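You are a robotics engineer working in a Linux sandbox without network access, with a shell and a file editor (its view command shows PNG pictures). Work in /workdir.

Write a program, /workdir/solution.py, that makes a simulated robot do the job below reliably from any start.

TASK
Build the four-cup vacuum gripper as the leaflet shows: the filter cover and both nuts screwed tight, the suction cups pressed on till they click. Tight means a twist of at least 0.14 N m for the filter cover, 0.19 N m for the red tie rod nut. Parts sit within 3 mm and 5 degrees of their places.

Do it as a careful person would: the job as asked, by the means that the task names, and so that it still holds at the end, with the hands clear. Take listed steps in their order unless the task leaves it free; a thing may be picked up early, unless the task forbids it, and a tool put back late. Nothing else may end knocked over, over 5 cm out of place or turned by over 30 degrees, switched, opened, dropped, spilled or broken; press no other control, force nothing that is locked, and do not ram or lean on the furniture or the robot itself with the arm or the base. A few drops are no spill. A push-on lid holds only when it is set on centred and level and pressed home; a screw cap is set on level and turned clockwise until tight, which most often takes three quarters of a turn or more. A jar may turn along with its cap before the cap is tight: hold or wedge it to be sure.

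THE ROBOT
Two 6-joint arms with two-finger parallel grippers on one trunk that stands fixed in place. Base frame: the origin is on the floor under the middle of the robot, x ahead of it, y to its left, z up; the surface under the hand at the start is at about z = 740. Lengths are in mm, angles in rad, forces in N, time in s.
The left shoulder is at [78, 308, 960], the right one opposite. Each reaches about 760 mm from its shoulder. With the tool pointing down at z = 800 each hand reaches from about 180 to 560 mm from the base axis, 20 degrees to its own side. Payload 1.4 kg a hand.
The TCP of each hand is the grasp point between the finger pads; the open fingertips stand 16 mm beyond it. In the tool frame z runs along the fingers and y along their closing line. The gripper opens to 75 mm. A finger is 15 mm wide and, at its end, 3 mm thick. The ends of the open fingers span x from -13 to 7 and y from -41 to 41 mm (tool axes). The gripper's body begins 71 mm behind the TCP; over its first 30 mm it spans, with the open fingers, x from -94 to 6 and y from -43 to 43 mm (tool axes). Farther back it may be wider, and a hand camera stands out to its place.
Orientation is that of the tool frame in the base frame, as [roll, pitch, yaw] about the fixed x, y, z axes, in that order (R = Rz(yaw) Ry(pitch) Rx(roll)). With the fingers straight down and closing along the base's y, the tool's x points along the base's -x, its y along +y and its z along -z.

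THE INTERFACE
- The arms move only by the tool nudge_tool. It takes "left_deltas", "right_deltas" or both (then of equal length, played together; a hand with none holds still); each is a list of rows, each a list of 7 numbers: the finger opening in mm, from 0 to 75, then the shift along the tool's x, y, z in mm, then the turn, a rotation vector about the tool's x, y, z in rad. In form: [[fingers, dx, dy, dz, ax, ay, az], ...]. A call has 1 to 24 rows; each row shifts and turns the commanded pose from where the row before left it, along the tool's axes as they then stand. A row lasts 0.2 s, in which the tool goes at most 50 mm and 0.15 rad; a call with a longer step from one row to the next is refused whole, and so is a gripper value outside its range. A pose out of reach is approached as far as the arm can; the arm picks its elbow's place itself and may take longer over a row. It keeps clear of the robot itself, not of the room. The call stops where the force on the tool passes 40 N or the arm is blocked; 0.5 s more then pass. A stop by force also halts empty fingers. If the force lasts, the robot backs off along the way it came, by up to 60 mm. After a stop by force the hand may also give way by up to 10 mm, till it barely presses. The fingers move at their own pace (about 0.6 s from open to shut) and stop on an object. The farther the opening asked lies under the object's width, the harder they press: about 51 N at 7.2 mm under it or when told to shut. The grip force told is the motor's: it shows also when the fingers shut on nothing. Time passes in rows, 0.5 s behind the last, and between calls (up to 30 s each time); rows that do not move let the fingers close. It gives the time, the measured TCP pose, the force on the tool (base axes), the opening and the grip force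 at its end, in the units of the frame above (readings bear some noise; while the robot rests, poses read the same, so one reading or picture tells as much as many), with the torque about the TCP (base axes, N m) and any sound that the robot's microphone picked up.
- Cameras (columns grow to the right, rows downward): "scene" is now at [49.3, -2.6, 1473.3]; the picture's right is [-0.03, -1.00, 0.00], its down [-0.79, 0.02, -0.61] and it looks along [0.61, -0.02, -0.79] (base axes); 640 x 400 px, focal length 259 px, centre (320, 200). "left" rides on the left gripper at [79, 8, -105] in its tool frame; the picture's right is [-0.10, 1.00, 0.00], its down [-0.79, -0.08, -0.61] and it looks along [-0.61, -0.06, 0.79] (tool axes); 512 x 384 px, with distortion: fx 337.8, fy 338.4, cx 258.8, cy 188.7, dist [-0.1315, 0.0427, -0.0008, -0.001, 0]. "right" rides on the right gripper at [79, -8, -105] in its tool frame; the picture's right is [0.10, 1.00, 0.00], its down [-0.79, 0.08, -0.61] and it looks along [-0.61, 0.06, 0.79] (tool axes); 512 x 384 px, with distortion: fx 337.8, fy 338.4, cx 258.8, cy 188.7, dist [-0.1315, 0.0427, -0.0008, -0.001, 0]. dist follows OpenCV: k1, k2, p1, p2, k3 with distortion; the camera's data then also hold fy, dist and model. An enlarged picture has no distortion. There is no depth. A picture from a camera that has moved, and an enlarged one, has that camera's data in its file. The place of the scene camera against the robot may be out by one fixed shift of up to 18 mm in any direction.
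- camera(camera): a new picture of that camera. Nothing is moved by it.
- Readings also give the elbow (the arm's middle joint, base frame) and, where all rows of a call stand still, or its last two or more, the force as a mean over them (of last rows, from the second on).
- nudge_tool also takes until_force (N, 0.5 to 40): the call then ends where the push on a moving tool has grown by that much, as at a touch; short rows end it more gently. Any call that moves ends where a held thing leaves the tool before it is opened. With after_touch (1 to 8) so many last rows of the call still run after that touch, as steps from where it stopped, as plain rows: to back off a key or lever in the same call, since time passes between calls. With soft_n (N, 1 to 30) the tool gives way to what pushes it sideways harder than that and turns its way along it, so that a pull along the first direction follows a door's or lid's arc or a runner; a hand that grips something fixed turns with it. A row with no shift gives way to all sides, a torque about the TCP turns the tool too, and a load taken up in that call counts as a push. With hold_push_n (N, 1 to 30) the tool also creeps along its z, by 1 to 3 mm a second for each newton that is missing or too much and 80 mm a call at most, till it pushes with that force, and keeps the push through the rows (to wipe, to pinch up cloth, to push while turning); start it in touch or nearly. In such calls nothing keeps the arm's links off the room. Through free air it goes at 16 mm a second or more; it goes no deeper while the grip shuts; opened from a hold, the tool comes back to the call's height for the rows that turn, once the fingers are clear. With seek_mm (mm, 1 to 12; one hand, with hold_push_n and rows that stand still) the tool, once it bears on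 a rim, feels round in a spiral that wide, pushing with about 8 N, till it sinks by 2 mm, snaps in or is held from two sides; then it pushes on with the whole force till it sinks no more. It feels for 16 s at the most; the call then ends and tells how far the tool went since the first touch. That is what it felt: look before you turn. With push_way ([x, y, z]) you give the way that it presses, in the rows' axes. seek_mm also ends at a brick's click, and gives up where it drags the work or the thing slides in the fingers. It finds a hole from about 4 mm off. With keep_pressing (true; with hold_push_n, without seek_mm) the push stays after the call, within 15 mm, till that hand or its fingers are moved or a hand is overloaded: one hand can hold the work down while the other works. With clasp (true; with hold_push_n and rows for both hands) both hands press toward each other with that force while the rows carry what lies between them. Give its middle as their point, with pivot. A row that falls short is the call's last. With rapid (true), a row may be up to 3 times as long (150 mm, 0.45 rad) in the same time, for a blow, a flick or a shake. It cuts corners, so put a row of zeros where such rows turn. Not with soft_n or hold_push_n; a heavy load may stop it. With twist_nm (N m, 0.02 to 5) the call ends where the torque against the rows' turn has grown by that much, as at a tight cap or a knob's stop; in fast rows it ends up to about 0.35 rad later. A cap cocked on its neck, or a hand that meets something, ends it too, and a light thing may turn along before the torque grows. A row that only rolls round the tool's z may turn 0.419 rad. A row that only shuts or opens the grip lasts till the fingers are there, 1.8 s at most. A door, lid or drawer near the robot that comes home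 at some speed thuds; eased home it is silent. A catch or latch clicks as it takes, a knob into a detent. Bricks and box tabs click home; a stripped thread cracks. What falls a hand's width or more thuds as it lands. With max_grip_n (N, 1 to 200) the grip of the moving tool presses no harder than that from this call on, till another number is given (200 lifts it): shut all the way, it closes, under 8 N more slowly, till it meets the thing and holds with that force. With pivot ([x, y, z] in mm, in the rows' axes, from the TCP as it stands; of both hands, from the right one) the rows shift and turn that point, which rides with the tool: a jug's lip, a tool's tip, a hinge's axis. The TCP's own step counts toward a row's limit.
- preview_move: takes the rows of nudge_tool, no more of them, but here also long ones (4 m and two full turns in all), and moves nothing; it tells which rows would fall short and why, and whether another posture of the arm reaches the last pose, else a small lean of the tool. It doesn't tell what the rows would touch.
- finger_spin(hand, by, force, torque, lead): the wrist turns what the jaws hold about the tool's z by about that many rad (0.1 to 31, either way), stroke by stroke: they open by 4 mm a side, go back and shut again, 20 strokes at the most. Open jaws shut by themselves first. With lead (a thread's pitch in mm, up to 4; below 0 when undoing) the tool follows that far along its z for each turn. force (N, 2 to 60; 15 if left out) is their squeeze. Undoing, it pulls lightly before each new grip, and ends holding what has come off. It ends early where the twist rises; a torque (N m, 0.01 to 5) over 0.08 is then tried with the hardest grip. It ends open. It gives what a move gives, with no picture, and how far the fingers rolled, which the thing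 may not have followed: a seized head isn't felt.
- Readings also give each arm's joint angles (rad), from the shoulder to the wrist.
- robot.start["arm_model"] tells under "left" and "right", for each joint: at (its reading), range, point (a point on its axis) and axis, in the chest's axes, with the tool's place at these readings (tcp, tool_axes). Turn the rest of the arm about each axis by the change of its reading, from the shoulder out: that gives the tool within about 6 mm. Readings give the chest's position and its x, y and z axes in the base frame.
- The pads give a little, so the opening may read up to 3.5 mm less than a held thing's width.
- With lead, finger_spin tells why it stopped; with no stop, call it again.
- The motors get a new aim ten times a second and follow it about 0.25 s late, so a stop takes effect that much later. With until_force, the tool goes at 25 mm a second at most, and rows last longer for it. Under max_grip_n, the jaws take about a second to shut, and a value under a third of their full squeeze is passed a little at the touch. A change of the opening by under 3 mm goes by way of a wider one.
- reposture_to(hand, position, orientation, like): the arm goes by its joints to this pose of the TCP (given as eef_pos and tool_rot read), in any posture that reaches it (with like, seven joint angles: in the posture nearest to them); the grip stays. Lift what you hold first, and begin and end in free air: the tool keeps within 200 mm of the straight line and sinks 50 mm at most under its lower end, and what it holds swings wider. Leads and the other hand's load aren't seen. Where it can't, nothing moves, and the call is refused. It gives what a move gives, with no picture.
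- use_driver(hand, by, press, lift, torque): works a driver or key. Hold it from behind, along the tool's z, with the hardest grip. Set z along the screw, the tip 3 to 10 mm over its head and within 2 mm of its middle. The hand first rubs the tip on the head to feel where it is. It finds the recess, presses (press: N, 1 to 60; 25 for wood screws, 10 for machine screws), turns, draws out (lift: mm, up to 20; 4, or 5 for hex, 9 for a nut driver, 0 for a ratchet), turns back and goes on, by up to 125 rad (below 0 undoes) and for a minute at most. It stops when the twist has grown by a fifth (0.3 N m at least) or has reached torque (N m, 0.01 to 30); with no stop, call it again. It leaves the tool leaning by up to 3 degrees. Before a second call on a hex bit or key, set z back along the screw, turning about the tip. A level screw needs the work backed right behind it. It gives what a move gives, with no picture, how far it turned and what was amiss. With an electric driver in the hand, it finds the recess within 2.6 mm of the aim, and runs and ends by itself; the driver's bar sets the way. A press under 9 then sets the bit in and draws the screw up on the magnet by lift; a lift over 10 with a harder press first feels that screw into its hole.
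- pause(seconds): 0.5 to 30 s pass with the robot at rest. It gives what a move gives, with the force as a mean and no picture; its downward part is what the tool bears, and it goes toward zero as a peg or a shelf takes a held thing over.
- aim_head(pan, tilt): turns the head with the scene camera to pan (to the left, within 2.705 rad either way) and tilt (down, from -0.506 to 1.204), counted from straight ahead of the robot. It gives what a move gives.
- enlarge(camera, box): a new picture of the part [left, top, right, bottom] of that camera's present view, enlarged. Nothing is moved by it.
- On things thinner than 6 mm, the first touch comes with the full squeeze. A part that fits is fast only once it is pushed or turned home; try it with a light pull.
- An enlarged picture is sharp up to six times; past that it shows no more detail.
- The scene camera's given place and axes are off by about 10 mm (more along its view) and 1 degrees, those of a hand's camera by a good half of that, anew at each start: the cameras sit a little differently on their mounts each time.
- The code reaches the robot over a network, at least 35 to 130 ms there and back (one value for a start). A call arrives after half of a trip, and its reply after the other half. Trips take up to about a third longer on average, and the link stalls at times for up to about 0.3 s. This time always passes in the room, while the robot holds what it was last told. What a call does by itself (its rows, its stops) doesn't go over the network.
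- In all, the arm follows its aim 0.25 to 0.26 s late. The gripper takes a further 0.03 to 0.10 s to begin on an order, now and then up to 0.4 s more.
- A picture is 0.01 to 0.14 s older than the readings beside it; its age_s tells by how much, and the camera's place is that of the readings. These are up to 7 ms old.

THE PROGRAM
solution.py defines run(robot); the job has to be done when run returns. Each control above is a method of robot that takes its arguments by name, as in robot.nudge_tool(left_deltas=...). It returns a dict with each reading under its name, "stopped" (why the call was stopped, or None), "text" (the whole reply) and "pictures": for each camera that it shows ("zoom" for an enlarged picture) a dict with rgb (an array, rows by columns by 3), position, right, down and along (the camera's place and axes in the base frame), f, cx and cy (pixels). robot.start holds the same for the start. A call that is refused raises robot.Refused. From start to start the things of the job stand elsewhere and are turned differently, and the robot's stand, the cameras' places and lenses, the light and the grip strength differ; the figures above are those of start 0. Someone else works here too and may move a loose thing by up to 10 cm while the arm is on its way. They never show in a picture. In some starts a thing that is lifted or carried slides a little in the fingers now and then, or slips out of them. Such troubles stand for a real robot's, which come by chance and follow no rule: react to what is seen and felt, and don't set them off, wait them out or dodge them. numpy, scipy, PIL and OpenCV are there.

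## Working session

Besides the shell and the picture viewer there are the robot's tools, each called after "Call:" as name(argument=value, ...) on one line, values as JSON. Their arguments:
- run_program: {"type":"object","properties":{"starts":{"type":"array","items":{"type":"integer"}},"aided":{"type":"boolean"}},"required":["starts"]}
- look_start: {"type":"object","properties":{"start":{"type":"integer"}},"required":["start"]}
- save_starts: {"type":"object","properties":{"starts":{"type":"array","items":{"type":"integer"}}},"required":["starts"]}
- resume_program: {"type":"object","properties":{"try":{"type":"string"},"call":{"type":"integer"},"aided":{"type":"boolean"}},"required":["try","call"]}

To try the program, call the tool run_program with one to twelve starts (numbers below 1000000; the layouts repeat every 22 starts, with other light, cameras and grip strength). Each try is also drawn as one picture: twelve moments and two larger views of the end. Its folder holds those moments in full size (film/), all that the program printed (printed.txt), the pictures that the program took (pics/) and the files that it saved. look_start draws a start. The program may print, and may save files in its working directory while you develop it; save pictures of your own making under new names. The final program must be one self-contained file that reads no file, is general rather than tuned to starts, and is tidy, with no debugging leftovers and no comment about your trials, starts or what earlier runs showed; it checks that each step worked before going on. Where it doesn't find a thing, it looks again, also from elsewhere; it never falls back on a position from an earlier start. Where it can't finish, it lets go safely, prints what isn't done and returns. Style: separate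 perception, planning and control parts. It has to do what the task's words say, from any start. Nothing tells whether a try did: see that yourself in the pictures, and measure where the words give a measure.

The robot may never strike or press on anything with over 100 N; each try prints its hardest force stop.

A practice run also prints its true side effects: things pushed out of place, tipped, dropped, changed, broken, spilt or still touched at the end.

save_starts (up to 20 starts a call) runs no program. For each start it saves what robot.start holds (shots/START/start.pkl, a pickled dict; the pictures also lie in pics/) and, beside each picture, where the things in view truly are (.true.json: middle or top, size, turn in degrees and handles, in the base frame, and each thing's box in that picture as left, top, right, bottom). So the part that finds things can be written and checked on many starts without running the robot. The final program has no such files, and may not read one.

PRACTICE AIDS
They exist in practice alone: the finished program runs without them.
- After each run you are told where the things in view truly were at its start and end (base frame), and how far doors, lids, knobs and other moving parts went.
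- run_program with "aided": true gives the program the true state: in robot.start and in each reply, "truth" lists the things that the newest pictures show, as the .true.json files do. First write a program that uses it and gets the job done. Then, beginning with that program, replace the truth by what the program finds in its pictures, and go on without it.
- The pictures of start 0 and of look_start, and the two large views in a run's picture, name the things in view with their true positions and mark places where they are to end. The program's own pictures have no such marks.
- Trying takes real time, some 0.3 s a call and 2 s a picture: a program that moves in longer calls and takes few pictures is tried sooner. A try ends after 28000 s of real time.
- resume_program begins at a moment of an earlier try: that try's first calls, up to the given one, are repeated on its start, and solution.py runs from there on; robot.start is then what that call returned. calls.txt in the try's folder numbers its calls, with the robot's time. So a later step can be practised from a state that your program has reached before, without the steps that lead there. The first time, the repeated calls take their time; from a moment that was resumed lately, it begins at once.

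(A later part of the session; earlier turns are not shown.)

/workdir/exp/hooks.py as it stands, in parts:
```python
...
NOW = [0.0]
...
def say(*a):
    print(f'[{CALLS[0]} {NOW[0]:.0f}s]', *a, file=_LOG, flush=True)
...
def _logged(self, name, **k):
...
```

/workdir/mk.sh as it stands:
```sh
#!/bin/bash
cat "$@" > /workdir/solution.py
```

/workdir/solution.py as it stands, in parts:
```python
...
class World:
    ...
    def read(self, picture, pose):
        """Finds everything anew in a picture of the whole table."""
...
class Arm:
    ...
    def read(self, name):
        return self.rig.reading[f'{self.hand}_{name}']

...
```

```bash
cd /workdir && cat src/k_build.py exp/hooks.py
```

```text
# ======================================================================================
# Control: the steps of the leaflet
# ======================================================================================

ATTEMPTS = 5
OFFSETS = [(0, 0), (0, 0), (2, 0), (-2, 0), (0, 2), (0, -2)]
MOST_STROKES = 40


class Builder(Handler):
    """Puts the parts in their places one after the other."""

    def __init__(self, robot):
        super().__init__(robot)
        self.to_do = list(SLOTS)

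    def build(self):
        self.persist(self.get_ready)
        checkpoint(self, 'ready')  #dev
        self.persist(self.set_up_flange)
        self.fill_slots()

    def fill_slots(self):
        while self.to_do:
            slot = self.to_do[0]
            checkpoint(self, f'before {slot.kind.name} {slot.at[0]}')  #dev
            arm = self.persist(self.place, slot)
            if slot.kind.torque:
                checkpoint(self, f'screw {slot.kind.name} {arm.hand}')  #dev
                self.persist(self.screw, arm, slot)
            self.to_do.remove(slot)
        checkpoint(self, 'end')  #dev

    def persist(self, step, *arguments):
        """Does a step; after a setback it frees the hands, looks at the table and does it again."""
        for attempt in range(ATTEMPTS):
            try:
                if attempt:
                    self.free_hands()
                    self.survey()
                return step(*arguments)
            except Setback as setback:
                say('SETBACK', setback)  #dev
                print(f'Setback: {setback}.')
        raise Impasse

    def set_up_flange(self):
        """Stands the flange where the hands can screw on it, after clearing that place."""
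        world, world.site = self.world, None
        _, site, in_the_way = min(building_sites(world, self.models), key=lambda site: site[0], default=(None,) * 3)
        if site is None:
            raise Setback('there is no room to build in')
        say('SITE', site.pose.p, round(site.pose.yaw / RAD), [part.kind.name for part in in_the_way])  #dev
        world.site = site.pose
        for part in in_the_way:
            if part in world.loose:
                self.set_aside(part)
        flange = self.put_down(*self.fetch([world.assembly], lambda planner: planner.seating_goals(site)))
        if norm(flange.pose.p - site.pose.p) > 12:
            raise Setback('the flange does not stand where it should')

    def find_assembly(self, arm, view=None):
        """Brings the pose of the assembly up to date with what a hand's camera sees."""
        assembly, view = self.world.assembly, view or arm.look()
        others = self.world.bodies(assembly) + ([arm.held.body] if arm.load else [])
        fit = sight_assembly(view, assembly, others)
        shot(self, arm, view, [(assembly.shape, fit.motion * assembly.pose)], others, 'assembly')  #dev
        say('assembly', round(fit.support, 2), fit.count, tw(assembly.pose, fit.motion * assembly.pose), versus(assembly.at(fit.motion * assembly.pose)))  #dev
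        if fit.support < 0.42:
            raise Setback('the flange is not where it was')
        self.world.replace(assembly, assembly.at(fit.motion * assembly.pose))
        return fit.motion * assembly.pose

    def height_over_seat(self, arm, slot):
        """How far over its seat a part that has been let go is seen, or None if it is not there."""
        world, view = self.world, arm.look()
        frame = self.find_assembly(arm, view)
        known = world.filled[slot]
        world.fill(slot, None)
        seated, others = Thing(slot.kind, frame * Pose(None, slot.at)), [(world.assembly.shape, frame)]
        height, support = sight_height(view, seated, others, min(slot.depth, 20) + 3)
        shot(self, arm, view, [(seated.shape, seated.pose.shifted(height * UP))], others, 'verify')  #dev
        say('VERIFY', slot.kind.name, round(height, 1), round(support, 2), versus(seated))  #dev
        world.fill(slot, max(height, 0.0) if slot.kind.torque and support > 0.5 else known)
        return height if support > 0.0 else None

    def place(self, slot):
        """Fetches a part and slides it into its place, starts it on its thread or presses it on; gives the arm."""
        world, kind = self.world, slot.kind
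        if not world.parts(kind):
            self.search(kind)
        arm, grip = self.fetch(world.parts(kind), lambda planner: planner.seating_goals(world.seat(slot), slot.depth))
        join = self.start_thread if kind.torque else self.press_on if kind is CUP else self.slide_in
        self.hover(arm, slot, grip)
        for x, y in OFFSETS:
            seated = self.line_up(arm, slot, grip)
            along = unit(seated.R[:, 0] * (1, 1, 0))
            seated = seated.shifted(x * along + y * np.cross(UP, along))
            arm.descend(seated.shifted(slot.depth * UP), (9, 5.5, 2.5))
            say('before', x, y, tw(seated.shifted(slot.depth * UP), arm.pose))  #dev
            if join(arm, slot, grip, seated):
                break
            self.check_hold(arm)
            arm.relax()
            arm.move(arm.pose.shifted((seated.p[2] + slot.depth + 14 - arm.pose.p[2]) * UP), 5, -kind.weight)
            if not kind.round:
                self.hover(arm, slot, grip)
        else:
            raise Setback(f'the {kind.name} does not go into its place')
        self.check_hold(arm)
        arm.relax()
        world.fill(slot, max(0.0, arm.pose.p[2] - seated.p[2]) if kind.torque else 0.0)
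        self.let_go(arm, grip.opening, max(HOVER, slot.depth - 20))
        self.height_over_seat(arm, slot)
        return arm

    def hover(self, arm, slot, grip):
        """Brings the load over its place; a bar stays aside, where it does not hide the assembly."""
        mouth = grip.pose.shifted(slot.depth * UP)
        if slot.kind.round:
            self.go(arm, arm.joints(mouth.shifted(30 * UP)))
            arm.move(seating_pose(arm.load, slot, self.find_assembly(arm), grip.pose).shifted((slot.depth + 14) * UP))
        else:
            asides = [mouth.shifted(mouth.R @ (50, side, 0) * (1, 1, 0) + 45 * UP) for side in (-55, 55)]
            self.go(arm, max((arm.model.joints(pose) for pose in asides), key=joint_slack))

    def line_up(self, arm, slot, grip):
        """Looks at the assembly and the load, and gives the tool pose that seats it."""
        frame = self.find_assembly(arm)
        self.inspect(arm)
        seated = seating_pose(arm.load, slot, frame, grip.pose)
        if not slot.kind.round:
            arm.move(seated.shifted((slot.depth + 25) * UP), 10)
        return seated

    def slide_in(self, arm, slot, grip, seated):
        """Taps the load into the mouth of its place, or feels for that, and slides it down."""
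        def left_to_go():
            return arm.pose.p[2] - seated.p[2]

        arm.move(seated.shifted((slot.depth - 6) * UP), 2)
        say('  tap', tw(seated, arm.pose), arm.read('wrist_force'))  #dev
        if left_to_go() > slot.depth - 4:
            arm.seek(3.0)
            say('  seek', tw(seated, arm.pose), arm.read('wrist_force'), first_line(self))  #dev
            if left_to_go() > slot.depth - 4:
                return False
        rise = self.planner().rise(arm.hand, seated, grip.opening)
        rise = min(rise, slot.kind.free_fall) if rise > 2 else 0.0
        arm.move(Pose(seated.R, (*arm.pose.p[:2], seated.p[2] + rise)), 6, 0.0 if rise else 1.5)
        if left_to_go() > rise + 2.5:
            arm.press(7.0)
        say('  SHORT', slot.kind.name, round(rise, 1), tw(seated, arm.pose), arm.read('wrist_force'))  #dev
        return left_to_go() < rise + 3.5

    def start_thread(self, arm, slot, grip, seated):
        """Sets the load on its thread and gives it a first turn."""
        arm.move(seated.shifted((slot.depth - 8) * UP), 2)
        say('  tap', tw(seated, arm.pose), arm.read('wrist_force'))  #dev
        arm.seek(2.5)
        say('  seek', tw(seated, arm.pose), arm.read('wrist_force'), first_line(self))  #dev
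        arm.move(Pose(seated.R, arm.pose.p), push=0.0)
        span = (len(self.planner().turning_range(self.world.seat(slot), arm.hand)) - 1) * DIRECTIONS[1]
        arm.roll(arm.pose.turned_about(rot_z(-span), arm.held.pose.p), 0.08, 4.0)
        say('  turned', round(span / RAD), tw(seated, arm.pose), arm.read('wrist_force'), arm.twist, first_line(self))  #dev
        arm.relax()  #dev
        low = arm.pose  #dev
        arm.move(low.shifted(7 * UP))  #dev
        say('  pull', tw(low, arm.pose), arm.read('wrist_force'))  #dev
        arm.move(low, onward=True)  #dev
        return True

    def press_on(self, arm, slot, grip, seated):
        """Sets a cup on its stud and presses harder and harder till it clicks."""
        clicks = self.rig.clicks
        arm.move(seated.shifted((slot.depth - 8) * UP), 2)
        say('  tap', tw(seated, arm.pose), arm.read('wrist_force'), first_line(self))  #dev
        arm.seek(2.5)
        say('  seek', tw(seated, arm.pose), arm.read('wrist_force'), first_line(self))  #dev
        arm.move(Pose(seated.R, arm.pose.p), push=0.0)
        arm.grip(0.0, max_grip_n=60.0)
        for push in range(6, 31, 4):
            if self.rig.clicks > clicks:
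                break
            arm.press(push)
            say('  press', push, tw(seated, arm.pose), arm.read('wrist_force'), arm.width, first_line(self))  #dev
        return self.rig.clicks > clicks or True

    def regrip(self, arm, slot, squeeze):
        """Grips a part on its thread at the start of a stroke; gives its axis point and the angle of the stroke."""
        for _ in range(2):
            run = self.planner().turning_range(self.world.seat(slot), arm.hand)
            if len(run) < 3:
                raise Setback(f'the hand has no room to turn the {slot.kind.name}')
            if norm(arm.pose.twist_to(run[0].pose)[:3]) > 25:
                self.go(arm, arm.joints(run[0].pose.shifted(HOVER * UP)))
                self.find_assembly(arm)
        arm.roll(run[0].pose, 0.13, 0.0)
        seat = self.world.seat(slot).pose.p
        self.height_over_seat(arm, slot)
        shift = (self.world.seat(slot).pose.p - seat) * (1, 1, 0)
        if norm(arm.pose.p - run[0].pose.p - shift) > 1.5:
            arm.move(run[0].pose.shifted(shift))
        arm.grip(0.0, max_grip_n=squeeze)
        if abs(arm.width - slot.kind.grip[1]) > 4:
            self.let_go(arm, slot.kind.grip[1] + 11)
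            raise Setback(f'the fingers missed the {slot.kind.name}')
        return arm.pose(PAD), (len(run) - 1) * DIRECTIONS[1]

    def screw(self, arm, slot):
        """Turns a part down its thread, stroke by stroke, and tightens it once it resists."""
        resists, push, arm.opening = False, 9.0, slot.kind.grip[1] + 11
        for _ in range(MOST_STROKES):
            axis, span = self.regrip(arm, slot, 45.0 if resists else 15.0)
            start, tight = arm.pose, False
            if resists:
                twist = self.tighten(arm, slot, [start.turned_about(rot_z(-angle), axis) for angle in np.arange(0.07, span, 0.07)], push)
                resists, tight = twist > 0.12, twist > 1.35 * slot.kind.torque
                push = min(push + 4 * resists, 21.0)
            else:
                resists = arm.roll(start.turned_about(rot_z(-span), axis), 0.1, 2.5, twist_nm=0.1) or arm.twist > 0.12
                say('stroke', round(span / RAD), tw(start, arm.pose), arm.twist, first_line(self))  #dev
            arm.relax()
            arm.grip(slot.kind.grip[1] + 11)
            if tight:
                self.let_go(arm, arm.opening)
                self.height_over_seat(arm, slot)
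                self.world.fill(slot)
                return
        self.let_go(arm, arm.opening)
        raise Setback(f'the {slot.kind.name} does not get tight')

    def tighten(self, arm, slot, poses, push):
        """Turns in small steps, pressing down so that the flange stays put; gives the twist that was reached."""
        arm.press(push)
        twists = []
        for pose in poses:
            arm.play([arm.joints(pose)] * 2, onward=True)
            twists.append(arm.twist)
            if np.mean(twists[-3:]) > slot.kind.torque + 0.11 or np.sum(np.greater(twists, 0.16)) > 5:
                break
        say('TIGHTEN', push, np.array(twists), tw(poses[len(twists) - 1], arm.pose), first_line(self))  #dev
        return np.mean(twists[-3:])

    def finish(self):
        """Leaves both hands empty and clear, and tells what is not done."""
        try:
            self.free_hands()
            for arm in self.arms.values():
                self.park(arm)
        except Setback as setback:
            print(f'The hands could not be parked: {setback}.')
        left = [slot.kind.name for slot in self.to_do]
        print('Not done: ' + ', '.join(left) + '.' if left else 'The vacuum gripper is built.')


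def seating_pose(load, slot, frame, near):
    """The tool pose, turned no more than need be from a given one, that has a load in its place."""
    held = near * load.pose
    if slot.kind.round:
        R = turn_onto(held.axis, frame.axis) @ held.R
    else:
        R = max((frame.R, frame.R @ rot_z(math.pi)), key=lambda R: R[:, 0] @ held.R[:, 0])
    return Pose(R, frame(slot.at)) * load.pose.inv()


def run(robot):
    builder = Builder(robot)
    try:
        builder.build()
    except Impasse:
        print('This step has failed too often.')
    builder.finish()


# ---------------- development hooks ----------------
import pickle, time, base64, zlib
np.set_printoptions(precision=2, suppress=True, linewidth=200)
_LOG = open('log.txt', 'a')
CALLS = [0]
NOW = [0.0]
TRUTH = []
def say(*a):
    print(f'[{CALLS[0]} {NOW[0]:.0f}s]', *a, file=_LOG, flush=True)
_call = Rig.call
def _logged(self, name, **k):
    try:
        r = _call(self, name, **k)
    except Setback as e:
        CALLS[0] += 1; say('REFUSED', name, e); raise
    CALLS[0] += 1; NOW[0] = r.get('time_s', NOW[0])
    for t in r.get('truth', []) if name in ('enlarge', 'camera') else []: TRUTH.append((CALLS[0], t))
    if name not in ('enlarge', 'camera'):
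        opts = {a: b for a, b in k.items() if 'deltas' not in a}
        h = 'left' if 'left_deltas' in k or k.get('hand') == 'left' else 'right'
        lines = [l for l in r['text'].split('\n') if l and 'joints allow' not in l and not l.startswith(('left_', 'right_', 'time_s', 'chest', 'head pan'))]
        if h + '_eef_pos' in r:
            print(f'[{CALLS[0]} {NOW[0]:.1f}]', name[:5], h[0], len(k.get(h + '_deltas', [])), opts or '', 'p', r[h + '_eef_pos'], 'F', r.get(h + '_mean force', r[h + '_wrist_force']), 'T', r[h + '_ft_torque'],
                  'w', r[h + '_grip_width'], r[h + '_finger_force'], lines or '', file=open('moves.txt', 'a'))
    return r
Rig.call = _logged
KINDS = {k.name: k for k in BOARDS + [LEAFLET, FLANGE, CARRIER, KEEPER] + list(ROUND_KINDS)}
def _p(p): return (p.R, p.p)
def _t(t): return t and (t.kind.name, _p(t.pose))
def _T(t): return t and Thing(KINDS[t[0]], Pose(*t[1]))
def state_of(job):
    w = job.world
    return dict(calls=CALLS[0], site=w.site and _p(w.site), close=[t in w.seen_close for t in w.loose], table=(_p(w.table.frame), w.table.half), scene=_p(w.scene_pose), things=[_t(t) for t in w.boards + [w.leaflet, w.assembly] + w.loose], filled=[SLOTS.index(s) for s in w.filled], over=list(w.filled.values()),
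                arms={h: dict(values=a.model.values, sightings=[(q, _p(s), W) for q, s, W in a.model.sightings], seat=(_p(a.model.seat_seen), a.model.seat_weight),
                              push=a.push, hold=a.hold and (_t(a.hold.thing), a.hold.hand, a.hold.channel, _p(a.hold.pose), a.hold.opening, a.hold.cost), balance=a.balance, opening=a.opening, load=_t(a.load), lens={k: v for k, v in a.lens.items() if k != 'rgb'}) for h, a in job.arms.items()})
def restore_world(w, d):
    w.table = Table.__new__(Table); w.table.frame, w.table.half = Pose(*d['table'][0]), d['table'][1]; w.scene_pose = Pose(*d['scene'])
    T = [_T(t) for t in d['things']]; w.boards, w.leaflet, w.assembly, w.loose = T[:2], T[2], T[3], T[4:]
    w.site = d.get('site') and Pose(*d['site']); w.seen_close = [t for t, c in zip(w.loose, d.get('close', [])) if c]
    for k, h in zip(d['filled'], d.get('over', [0.0] * 20)): w.fill(SLOTS[k], h)
    return w
def restore_model(m, a):
    m.adopt(a['values']); m.sightings = [(q, Pose(*s), W) for q, s, W in a['sightings']]; m.seat_seen, m.seat_weight = Pose(*a['seat'][0]), a['seat'][1]
    return m
def resumed(cls, robot, blob):
    d = pickle.loads(zlib.decompress(base64.b64decode(blob)))
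    if 'left_eef_pos' not in robot.start:
        robot.start = robot.pause(seconds=0.5); d['calls'] += 1
    robot.start = dict(robot.start, pictures={h: d['arms'][h]['lens'] for h in SIDE})
    job = cls(robot); restore_world(job.world, d); CALLS[0] = d['calls']; job.to_do = SLOTS[len(job.world.filled):]
    for h, a in d['arms'].items():
        arm = job.arms[h]; restore_model(arm.model, a); arm.balance, arm.opening, arm.load = a['balance'], a['opening'], _T(a['load']); arm.push = a.get('push', 0.0); h = a.get('hold'); arm.hold = h and Grip(_T(h[0]), h[1], h[2], Pose(*h[3]), h[4], h[5])
    return job
def checkpoint(job, label):
    pickle.dump(state_of(job), open(f'state_{CALLS[0]:04d}.pkl', 'wb')); say('CHECKPOINT', label)
def shot(job, arm, view, bodies, others, label):
    im = (255 * np.clip(view.rgb / np.percentile(view.rgb, 99.5), 0, 1) ** .8).astype(np.uint8); im = cv2.resize(im, None, fx=2, fy=2, interpolation=cv2.INTER_CUBIC)
    if bodies:
        for p in (Outline(view, bodies, others, 3).pixels + .5) * 2 - .5: im[int(round(p[1])), int(round(p[0]))] = (255, 0, 255)
    cv2.imwrite(f'v{CALLS[0]:04d}_{label}.jpg', im[..., ::-1], [1, 88])
    pickle.dump(dict(state=state_of(job), hand=arm.hand, q=arm.q, width=arm.width, picture=view.picture, pose=_p(view.pose)), open(f'v{CALLS[0]:04d}_{label}.pkl', 'wb'))
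def tw(a, b):
    t = a.twist_to(b); return f'{t[:3].round(2)} {(t[3:] / RAD).round(1)}'
def truth(*names):
    return [(t['name'][-7:], t['centre'], t['yaw'], t['tilt'], t['foot_top_z']) for c, t in TRUTH if c == CALLS[0] and any(n in t['name'] for n in names)]
def desc(g): return f"{g.hand[0]}{g.channel[1] or ''} dir{round(azimuth(-g.pose.R[:,0])/RAD)} lean{round(slant_of(g.pose.R.T@UP)/RAD)} sl{round(g.slant/RAD)} op{g.opening:.0f}"
def first_line(job): return job.rig.reading['text'].split('time_s')[0].strip().replace('\n', ' | ')[:230]
def versus(thing):
    key = {'carrier bar': 'carrier', 'keeper bar': 'keeper', 'filter element': 'element'}.get(thing.kind.name, thing.kind.name.split()[-1])
    m = thing.pose(thing.kind.shape.middle)
    c = [t for k, t in TRUTH if k == CALLS[0] and key in t['name'] and (key != 'cup' or 'suction' in t['name'])]
    if not c: return ''
    t = min(c, key=lambda t: norm(vec(*t['centre']) - m))
    return f"TRUE{(vec(*t['centre']) - m).round(1)} tilt{t['tilt']} yaw{t['yaw']}"
def overview(job, view):
    im = (255 * np.clip(view.rgb / np.percentile(view.rgb, 99.5), 0, 1) ** .8).astype(np.uint8)
    for p in Outline(view, job.world.bodies(), (), 3).pixels: im[int(round(p[1])), int(round(p[0]))] = (255, 0, 255)
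    cv2.imwrite(f'v{CALLS[0]:04d}_scan.jpg', im[..., ::-1], [1, 88])
    pic = dict(view.picture, rgb=view.picture['rgb'].astype(np.float16))
    pickle.dump(dict(state=state_of(job), picture=pic), open(f'v{CALLS[0]:04d}_scan.pkl', 'wb'))
    w = job.world; say('SURVEY missing', [(k.name, w.missing(k)) for k in ROUND_KINDS + (CARRIER, KEEPER) if w.missing(k)], versus(w.assembly))
```

```bash
cd /workdir && cat src/f_calibrate.py src/g_world.py; cat tmp/ed.py tmp/why.py
```

```text
# ======================================================================================
# Perception: where the hands and their cameras truly are
# ======================================================================================

class ArmModel:
    """Takes the joint readings of an arm to the true poses of its tool and its camera. It learns the
    joints' zero errors, their sag under weight, the place of the arm and the seat of the camera."""

    ZEROS, PLACE, SAG, SEAT = slice(0, 6), slice(6, 12), slice(12, 16), slice(16, 22)
    USUAL = np.r_[np.zeros(12), 0.0, 0.0, 0.09, 0.13, np.zeros(6)]
    SPREAD = np.r_[0.02, 0.03, 0.03, 0.05, 0.04, 0.05, [22] * 3, [0.02] * 3, 0.02, 0.02, 0.04, 0.04, [4] * 3, [0.008] * 3]
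    ROUGHNESS = vec(0.6, 0.6, 0.6, 0.003, 0.003, 0.003)
    GAZE = Pose(None, (0, 0, 230))

    def __init__(self, hand):
        self.hand = hand
        self.forget()

    def forget(self):
        self.sightings, self.seat_seen, self.seat_weight = [], nominal_mount(self.hand), np.zeros((6, 6))
        self.adopt(self.USUAL)

    def adopt(self, values):
        self.values = values
        self.place = Pose(None, shoulder(self.hand)).nudged(values[self.PLACE]) * Pose(None, -shoulder(self.hand))
        self.mount = nominal_mount(self.hand).nudged(values[self.SEAT])

    def bend(self, q):
        """How far the joints truly stand from their readings."""
        frames = arm_frames(self.hand, q)
        weight_at = frames[-1]((-40, 0, -90))
        axes = [frames[1].R[:, 1]] * 3 + [SIDE[self.hand] * frames[4].R[:, 0]]
        levers = [axis[1] * (weight_at - frame.p)[0] - axis[0] * (weight_at - frame.p)[1]
                  for axis, frame in zip(axes, frames[1:5])]
        return self.values[self.ZEROS] + np.r_[0, self.values[self.SAG] * levers / 1000, 0]

    def tool(self, q):
        return self.place * tool_pose(self.hand, q + self.bend(q))

    def camera(self, q):
        return self.tool(q) * self.mount

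    def joints(self, pose):
        """The readings at which the tool has this pose; NaN if there are none."""
        local = self.place.inv() * pose
        true = joints_for(self.hand, local.R, local.p)
        return true - self.bend(true - self.bend(true))

    def rough_joints(self, R, p):
        """As joints, for a stack of poses and without the sag."""
        back = self.place.inv()
        return joints_for(self.hand, back.R @ R, back(p)) - self.values[self.ZEROS]

    def learn_seat(self, mount, information):
        self.seat_seen, self.seat_weight = mount, np.linalg.cholesky(information + 1e-9 * np.eye(6)).T
        self.refit()

    def learn(self, q, camera, information):
        """Enters a camera pose that was measured at these readings, with its information about the gaze point."""
        spread = np.linalg.inv(information + 1e-6 * np.eye(6)) + np.diag(self.ROUGHNESS ** 2)
        self.sightings.append((q, camera * self.GAZE, np.linalg.cholesky(np.linalg.inv(spread)).T))
        self.refit()

    def misfits(self):
        return [weight @ (self.camera(q) * self.GAZE).twist_to(seen) for q, seen, weight in self.sightings]

    def refit(self):
        def residuals(x):
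            self.adopt(self.USUAL + x * self.SPREAD)
            softened = [m / (1 + m @ m / 25) ** 0.25 for m in self.misfits()]
            return np.concatenate([x, self.seat_weight @ self.mount.twist_to(self.seat_seen)] + softened)

        residuals(least_squares(residuals, (self.values - self.USUAL) / self.SPREAD, method='lm', ftol=1e-4).x)


def camera_shifted(view, shift):
    """The pose of a camera that has been turned so that its picture moves by so many pixels."""
    return Pose(turn_onto(view.rays(view.centre + shift), view.rays(view.centre)) @ view.pose.R, view.pose.p)


def locate_camera(view, landmarks, others, lost):
    """The fit that puts the camera of a view right among known bodies. If it is lost, it first
    slides and turns their image over the picture."""
    if lost:
        evidence, start, tries = Evidence(view, 4), view.pose, []
        for roll in np.arange(-6, 6.1, 1.5) * RAD:
            evidence.view.pose = start * Pose(rot_z(roll))
            worth, _, shift = evidence.slide(landmarks, 20, 0.3)
            tries.append((worth, camera_shifted(evidence.view, shift)))
        view.pose = max(tries, key=lambda t: t[0])[1]
    for reaches in ((16, 12, 10, 8, 6, 5) if lost else (8, 6, 4), (4, 3, 2, 2)):
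        gaze = view.pose * ArmModel.GAZE
        fit = fit_edges([view], landmarks, others, reaches, pose_prior(12, 0.05), gaze.p)
        view.pose = fit.motion.inv() * view.pose
    return fit


def locate_fingers(shots, mount):
    """The seat of a hand's camera from (picture, opening) pairs in which the fingers stand out against
    the table: its pose in the tool frame, the information about it, and the share of edges that agree."""
    views = [(View(picture, mount), [(finger_shape(opening), Pose())]) for picture, opening in shots]
    evidence = Evidence(views[0][0], 1)
    shift = evidence.slide(views[0][1], 40, 20.0)[2]
    seat = mount.shifted(140 * (evidence.view.rays(evidence.view.centre) - evidence.view.rays(evidence.view.centre + shift)))
    prior = pose_prior(4, 0.008)
    for reach in (10, 8, 6, 4, 3, 2, 2, 2):
        rows = []
        for view, fingers in views:
            view.pose = seat
            outline = Outline(view, fingers)
            rows.append((-edge_jacobian(view, outline, seat.p), *find_edges(view, outline, reach)))
        step, information, support = solve_edges(rows, reach, prior, mount.twist_to(seat))
        seat = seat.nudged(step)
    return seat, information, support


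# ======================================================================================
# Perception: the state of the table
# ======================================================================================

ROUND_KINDS = (FILTER, COVER, SPACER, SPRING, PLUNGER, NUT, CUP)
TABLE_POINTS = np.array([(x, y, TABLE_Z) for x in range(280, 700, 15) for y in range(-600, 700, 15)], float)


class Setback(Exception):
    """A step did not work out; it may be tried again."""


class Impasse(Exception):
    """A step has been tried often enough."""


class World:
    """What is known of the table: its top, the leaflet, the boards, the assembly and the loose parts."""

    def __init__(self):
        self.table, self.leaflet, self.scene_pose = None, None, None
        self.boards, self.loose, self.seen_close, self.filled, self.site = [], [], [], {}, None
        self.assembly, self.carried = Thing(FLANGE, Pose(None, TABLE_Z * UP)), False

    def things(self, *without):
        standing = self.boards + [self.leaflet] + [self.assembly] * (not self.carried) + self.loose
        return [thing for thing in standing if thing not in without]

    def bodies(self, *without):
        return bodies_of(self.things(*without))

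    def wanted(self, kind):
        return sum(slot.kind is kind and slot not in self.filled for slot in SLOTS)

    def fill(self, slot, height=0.0):
        """Enters a part as being in its place, so far over its seat; a height of None takes it out."""
        self.filled = {other: over for other, over in {**self.filled, slot: height}.items() if over is not None}
        shape = Shape().join(FLANGE.shape, (0, 0, 0))
        for other, over in self.filled.items():
            shape.join(other.kind.shape, other.at + over * UP)
        self.assembly = Thing(FLANGE, self.assembly.pose, shape)

    def seat(self, slot):
        return Thing(slot.kind, self.assembly.pose * Pose(None, slot.at))

    def forget(self, thing):
        self.loose = [other for other in self.loose if other is not thing]

    def remove(self, thing):
        self.forget(thing)
        self.carried = thing is self.assembly

    def add(self, thing):
        if thing.kind is FLANGE:
            self.assembly, self.carried = thing.at(Pose(rot_z(thing.pose.yaw), (*thing.pose.p[:2], TABLE_Z))), False
            return self.assembly
        self.loose.append(thing)
        self.seen_close.append(thing)
        return thing

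    def replace(self, old, new):
        self.remove(old)
        return self.add(new)

    def read(self, picture, pose):
        """Finds everything anew in a picture of the whole table. What a hand has seen from close by is kept,
        and so is what was known before and may only be hidden now."""
        view = View(picture, self.scene_pose or pose)
        view = View(picture, view.pose, table_balance(view, TABLE_POINTS))
        table = self.table or Table(view)
        evidence = Evidence(view, 4, [], table)
        leaflet = self.leaflet or best_match(evidence, Thing(LEAFLET, Pose()), [
            table.frame * Pose(rot_z(yaw * RAD), (450, 0, 0)) for yaw in range(-20, 21, 5)], 120)
        boards = [find_large(evidence, Thing(kind, Pose(None, TABLE_Z * UP)), np.arange(-48, 49, 6) * RAD, 1)
                  for kind in BOARDS]
        if leaflet:
            evidence.paint(leaflet.body)
        assembly = find_large(evidence, self.assembly, self.assembly.pose.yaw + np.arange(-90, 90, 6) * RAD)
        if None in boards + [assembly, leaflet]:
            raise Setback('the flange, a board or the leaflet is not in view')
        if self.scene_pose is None:
            start = view.pose
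            for _ in range(2):
                view.pose = level_camera(view, boards + [assembly])
            foot = view.on_level(View(picture, start).project(leaflet.pose.p), TABLE_Z)
            self.leaflet = refined(view, leaflet.at(Pose(leaflet.pose.R, foot)))
            self.scene_pose, self.table, self.boards, self.assembly = view.pose, Table(view), boards, assembly
        else:
            self.boards, self.assembly = [refined(view, board) for board in boards], refined(view, assembly)
        former, self.carried = self.loose, False
        self.loose = [thing for thing in former if thing in self.seen_close]
        evidence = Evidence(view, 4, self.bodies(), self.table)
        for kind in (CARRIER, KEEPER):
            bar = self.missing(kind) and find_large(evidence, Thing(kind, Pose(None, (TABLE_Z + 6) * UP)), np.arange(0, 180, 6) * RAD)
            if bar:
                self.loose.append(sight_bar(evidence, bar, self.bodies(), self.boards, 0.5).thing)
                evidence.paint(self.loose[-1].body)
        self.add_round_parts(view, 0.5)
        for thing in former:
            if self.missing(thing.kind) and all(norm(thing.middle - other.middle) > 15 for other in self.loose):
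                self.loose.append(thing)
        return view

    def parts(self, kind):
        return [thing for thing in self.loose if thing.kind is kind]

    def missing(self, kind):
        return self.wanted(kind) - len(self.parts(kind))

    def add_round_parts(self, view, height_error):
        """Enters the likeliest of the parts in a view that are still missing."""
        kinds = [kind for kind in ROUND_KINDS if self.missing(kind)]
        evidence = Evidence(view, 2, self.bodies(), self.table)
        for sighting in find_round_parts(evidence, kinds, self.bodies(), self.boards, height_error):
            if self.missing(sighting.thing.kind):
                self.loose.append(sighting.thing)


def sight_part(view, thing, world):
    """The sighting of a thing in a close view of the place where it should be; a round one may have tipped over."""
    others = world.bodies(thing)
    evidence = Evidence(view, 2 ** max(1, round(math.log2(view.scale(thing.middle) / 0.9))), others)
    guess = thing.at(evidence.match(*thing.body, 15)[2])
    if thing.kind in (CARRIER, KEEPER):
        return sight_bar(evidence, guess, others, world.boards, 1.5)
    guesses = [guess]
    if thing.kind.round:
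        other = explain_blob(evidence, view.project(guess.middle), [thing.kind], others, world.boards, 1.0)
        guesses += [other.thing] if other else []
    return max((Sighting(guess, evidence, others, 1.0, (16, 8, 6, 4, 3, 2, 2)) for guess in guesses), key=lambda s: s.worth)


def sight_assembly(view, assembly, others):
    """The fit of the assembly to a view; whatever is amiss with the model of the arm becomes part of its pose."""
    near = fit_edges([view], [assembly.body], others, (12, 8, 6, 4, 3, 2, 2), pose_prior((3, 3, 0.8), (0.004, 0.004, 0.02)))
    far = fit_edges([view], [assembly.body], others, (32, 32, 24, 16, 12, 8, 6, 4, 3, 2, 2), pose_prior((8, 8, 0.8), (0.004, 0.004, 0.1)))
    return far if far.support > near.support + 0.03 else near


def sight_load(view, held, tool, others):
    """The fit of a part that is pinched between the fingers. A spring shows too little of its height and tilt."""
    spreads = ((0.8, 0.3, 0.1), (0.002, 0.003, 0.002)) if held.kind is SPRING else ((0.8, 0.4, 1.2), (0.03, 0.05, 0.01))
    prior = pose_prior(*spreads, tool.R)
    near, far = (fit_edges([view], [held.body], others, reaches + (8, 6, 4, 3, 2, 2), prior * ease, tool(PAD))
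                 for reaches, ease in (((), 1.0), ((32, 24, 16, 12), 0.2)))
    return far if far.support > near.support + 0.02 else near


def sight_height(view, seated, others, most):
    """How far over its seat a part is seen, and the share of its edges that agree with that."""
    prior, tries = pose_prior((0.4, 0.4, 1.5), (0.01, 0.01, 0.01)), []
    for height in np.arange(0, most, 2.5):
        pose = seated.pose.shifted(height * UP)
        fit = fit_edges([view], [(seated.shape, pose)], others, (6, 4, 3, 2), prior)
        tries.append(((fit.motion * pose).p[2] - seated.pose.p[2], fit.support))
    return max(tries, key=lambda t: t[1])
def sub(f,a,b,n=1):
    s=open(f).read(); assert a in s,(f,a); open(f,'w').write(s.replace(a,b) if n==0 else s.replace(a,b,n))
def cut(f,a,b,new):
    s=open(f).read(); i=s.index(a); j=s.index(b,i) if b else len(s); open(f,'w').write(s[:i]+new+s[j:])
from tmp.mock import *
import tmp.mock as M
def state_at_failure(k):
    r=Fake(); b=Mock(r); b.world=load_world(k); G['print']=lambda *a:None; G['ATTEMPTS']=1; LOG.clear()
    try: b.build()
    except Impasse: pass
    return b
if __name__=='__main__':
  for k in map(int,sys.argv[1:]):
    b=state_at_failure(k); w=b.world; slot=b.to_do[0]; print('==',k,slot.kind.name,LOG[-3:])
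    for t in w.parts(slot.kind):
        r=min((norm((t.middle-shoulder(h))[:2]),h) for h in SIDE)
        P=b.planner(t); A=Planner(w,b.models,[]); B=Planner(w,b.models,w.boards+[w.leaflet])
        print(t.middle,'r',round(r[0]),'axis',t.pose.axis,'yaw',round(t.pose.yaw/RAD),'grips plain/askew',len(P.taking_grips(t)),len(P.taking_grips(t,ASKEW)),'boards only',len(B.taking_grips(t,ASKEW)),'alone',[desc(g) for g in A.taking_grips(t,ASKEW)][:14],'goals',len(P.seating_goals(w.seat(slot),slot.depth)))
        print('   boards',[(bd.pose.p[:2].round(),round(bd.pose.yaw/RAD)) for bd in w.boards], 'rel', (w.boards[1].pose.inv()(t.middle)).round())
```

```bash
cd /workdir && python3 - <<'E'
from tmp.ed import *
sub('exp/hooks.py',"def _logged(self, name, **k):\n","LIMIT = [2500]\ndef _logged(self, name, **k):\n    if NOW[0] > LIMIT[0]:\n        LIMIT[0] += 150; say('TIME LIMIT'); raise Impasse\n")
E
./mk.sh src/*.py exp/hooks.py && python3 -m pyflakes solution.py 2>/dev/null | head; python3 -c "import ast;ast.parse(open('solution.py').read())"; cat src/d_view.py | head -120
```

```text
# ======================================================================================
# Perception: pictures, and fitting solid models to their edges
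# ======================================================================================

OUTLINE_STEP = 4.0


class View:
    """An undistorted picture, the pose of its camera and whatever else hides things in it."""

    def __init__(self, picture, pose, balance=(1, 1, 1), screens=()):
        self.picture, self.balance = picture, balance
        self.rgb = np.asarray(picture['rgb'], np.float32) * np.asarray(balance, np.float32)
        self.glare = picture.get('glare', np.max(picture['rgb'], axis=-1) > 252)
        self.f = float(picture['f'])
        self.centre = vec(picture['cx'] - 0.5, picture['cy'] - 0.5)
        self.size = vec(self.rgb.shape[1], self.rgb.shape[0])
        self.pose = pose
        self.screens = list(screens)
        self.smooth = cv2.GaussianBlur(self.rgb, (0, 0), 0.7)

    def reduced(self, factor):
        """The same view with so many times fewer pixels each way."""
        if factor == 1:
            return self
        width, height = (self.size // factor).astype(int)

        def shrink(image):
            image = np.asarray(image, np.float32)[:height * factor, :width * factor]
            return cv2.resize(image, (width, height), interpolation=cv2.INTER_AREA)

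        picture = {key: self.picture[key] / factor for key in ('f', 'cx', 'cy')}
        picture.update(rgb=shrink(self.picture['rgb']), glare=shrink(self.glare) > 0.6)
        return View(picture, self.pose, self.balance, self.screens)

    def project(self, points):
        local = (np.asarray(points, float) - self.pose.p) @ self.pose.R
        return local[..., :2] / np.maximum(local[..., 2:], 1.0) * self.f + self.centre

    def rays(self, pixels):
        flat = (np.asarray(pixels, float) - self.centre) / self.f
        rays = np.concatenate([flat, np.ones(flat.shape[:-1] + (1,))], axis=-1) @ self.pose.R.T
        return rays / np.linalg.norm(rays, axis=-1, keepdims=True)

    def on_level(self, pixels, z):
        rays = self.rays(pixels)
        return self.pose.p + rays * ((z - self.pose.p[2]) / np.minimum(rays[..., 2:], -0.02))

    def scale(self, point):
        """Pixels per mm at a point."""
        return self.f / max(float((point - self.pose.p) @ self.pose.axis), 30.0)

    def holds(self, pixels, margin=0.0):
        return np.all((pixels >= margin) & (pixels <= self.size - 1 - margin), axis=-1)

    def sample(self, image, pixels):
        pixels = pixels.astype(np.float32)
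        return cv2.remap(image, pixels[..., 0], pixels[..., 1], cv2.INTER_LINEAR, borderMode=cv2.BORDER_REPLICATE)

    def occluders(self):
        """The screens are fixed to the camera; here they are in the base frame."""
        return [(shape, self.pose * pose) for shape, pose in self.screens]


def stitch(pictures):
    """One picture from overlapping enlargements of a camera at rest, with their brightness evened out."""
    first = pictures[0]
    corners = np.round([(first['cx'] - p['cx'], first['cy'] - p['cy']) for p in pictures]).astype(int)
    low = corners.min(0)
    height, width = first['rgb'].shape[:2]
    size = corners.max(0) - low + (width, height)
    canvas, glare = np.zeros((size[1], size[0], 3), np.float32), np.zeros(size[::-1], bool)
    for picture, (u, v) in zip(pictures, corners - low):
        tile, place = picture['rgb'].astype(np.float32), np.s_[v:v + height, u:u + width]
        shared = (canvas[place][..., 1] > 30) & (tile[..., 1] > 30) & (tile.max(-1) < 250) & ~glare[place]
        glare[place] = tile.max(-1) > 252
        if shared.sum() > 500:
            tile *= np.median(canvas[place][shared][:, 1] / tile[shared][:, 1])
        canvas[place] = tile
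    return dict(rgb=canvas, glare=glare, f=first['f'], cx=first['cx'] - low[0], cy=first['cy'] - low[1])


def table_balance(view, ground):
    """The gains that make the table grey, from points most of which lie bare on it."""
    pixels = view.project(ground)
    u, v = pixels[view.holds(pixels, 2)].astype(int).T
    rgb = view.smooth[v, u] / view.balance
    usable = ~view.glare[v, u] & (rgb[:, 1] > 0.6 * np.percentile(rgb[:, 1], 75))
    ratios = np.log((rgb[usable] + 1) / (rgb[usable, 1:2] + 1))
    crowd = (np.linalg.norm(ratios[:, None] - ratios[None, ::5], axis=-1) < 0.025).sum(1)
    return np.exp(-np.median(ratios[np.linalg.norm(ratios - ratios[crowd.argmax()], axis=1) < 0.04], axis=0))


class Outline:
    """Samples of the edges of some bodies that are visible in a view."""

    def __init__(self, view, bodies, others=(), step=OUTLINE_STEP, margin=3):
        eye = view.pose.p
        points, tangents, owner, index = [], [], [], []
        for k, (shape, pose) in enumerate(bodies):
            spacing = 2.0 ** (round(2 * math.log2(step / view.scale(pose(shape.middle)))) / 2)
            p, t = shape.edges(pose.R.T @ (eye - pose.p), spacing)
            points.append(pose(p))
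            tangents.append(t @ pose.R.T)
            owner.append(np.full(len(p), k))
            index.append(np.arange(len(p)))
        points, tangents, owner, index = (np.concatenate(a) for a in (points, tangents, owner, index))
        pixels = view.project(points)
        along = view.project(points + 0.1 * tangents) - pixels
        length = np.linalg.norm(along, axis=1)
        depth = (points - eye) @ view.pose.axis
        keep = np.flatnonzero(view.holds(pixels, margin) & (depth > 30) & (length * depth > 0.025 * view.f))
        points, pixels, owner, index = points[keep], pixels[keep], owner[keep], index[keep]
        normals = along[keep][:, ::-1] * (1, -1) / length[keep, None]
        distance = np.linalg.norm(points - eye, axis=1)
        reach = np.clip(0.25 * view.f / distance, 0.6, 1.5)[:, None]
        everything = list(bodies) + list(others)
        sides = [cast_all(everything, eye, view.rays(pixels + s * reach * normals)) for s in (-1, 1)]
```

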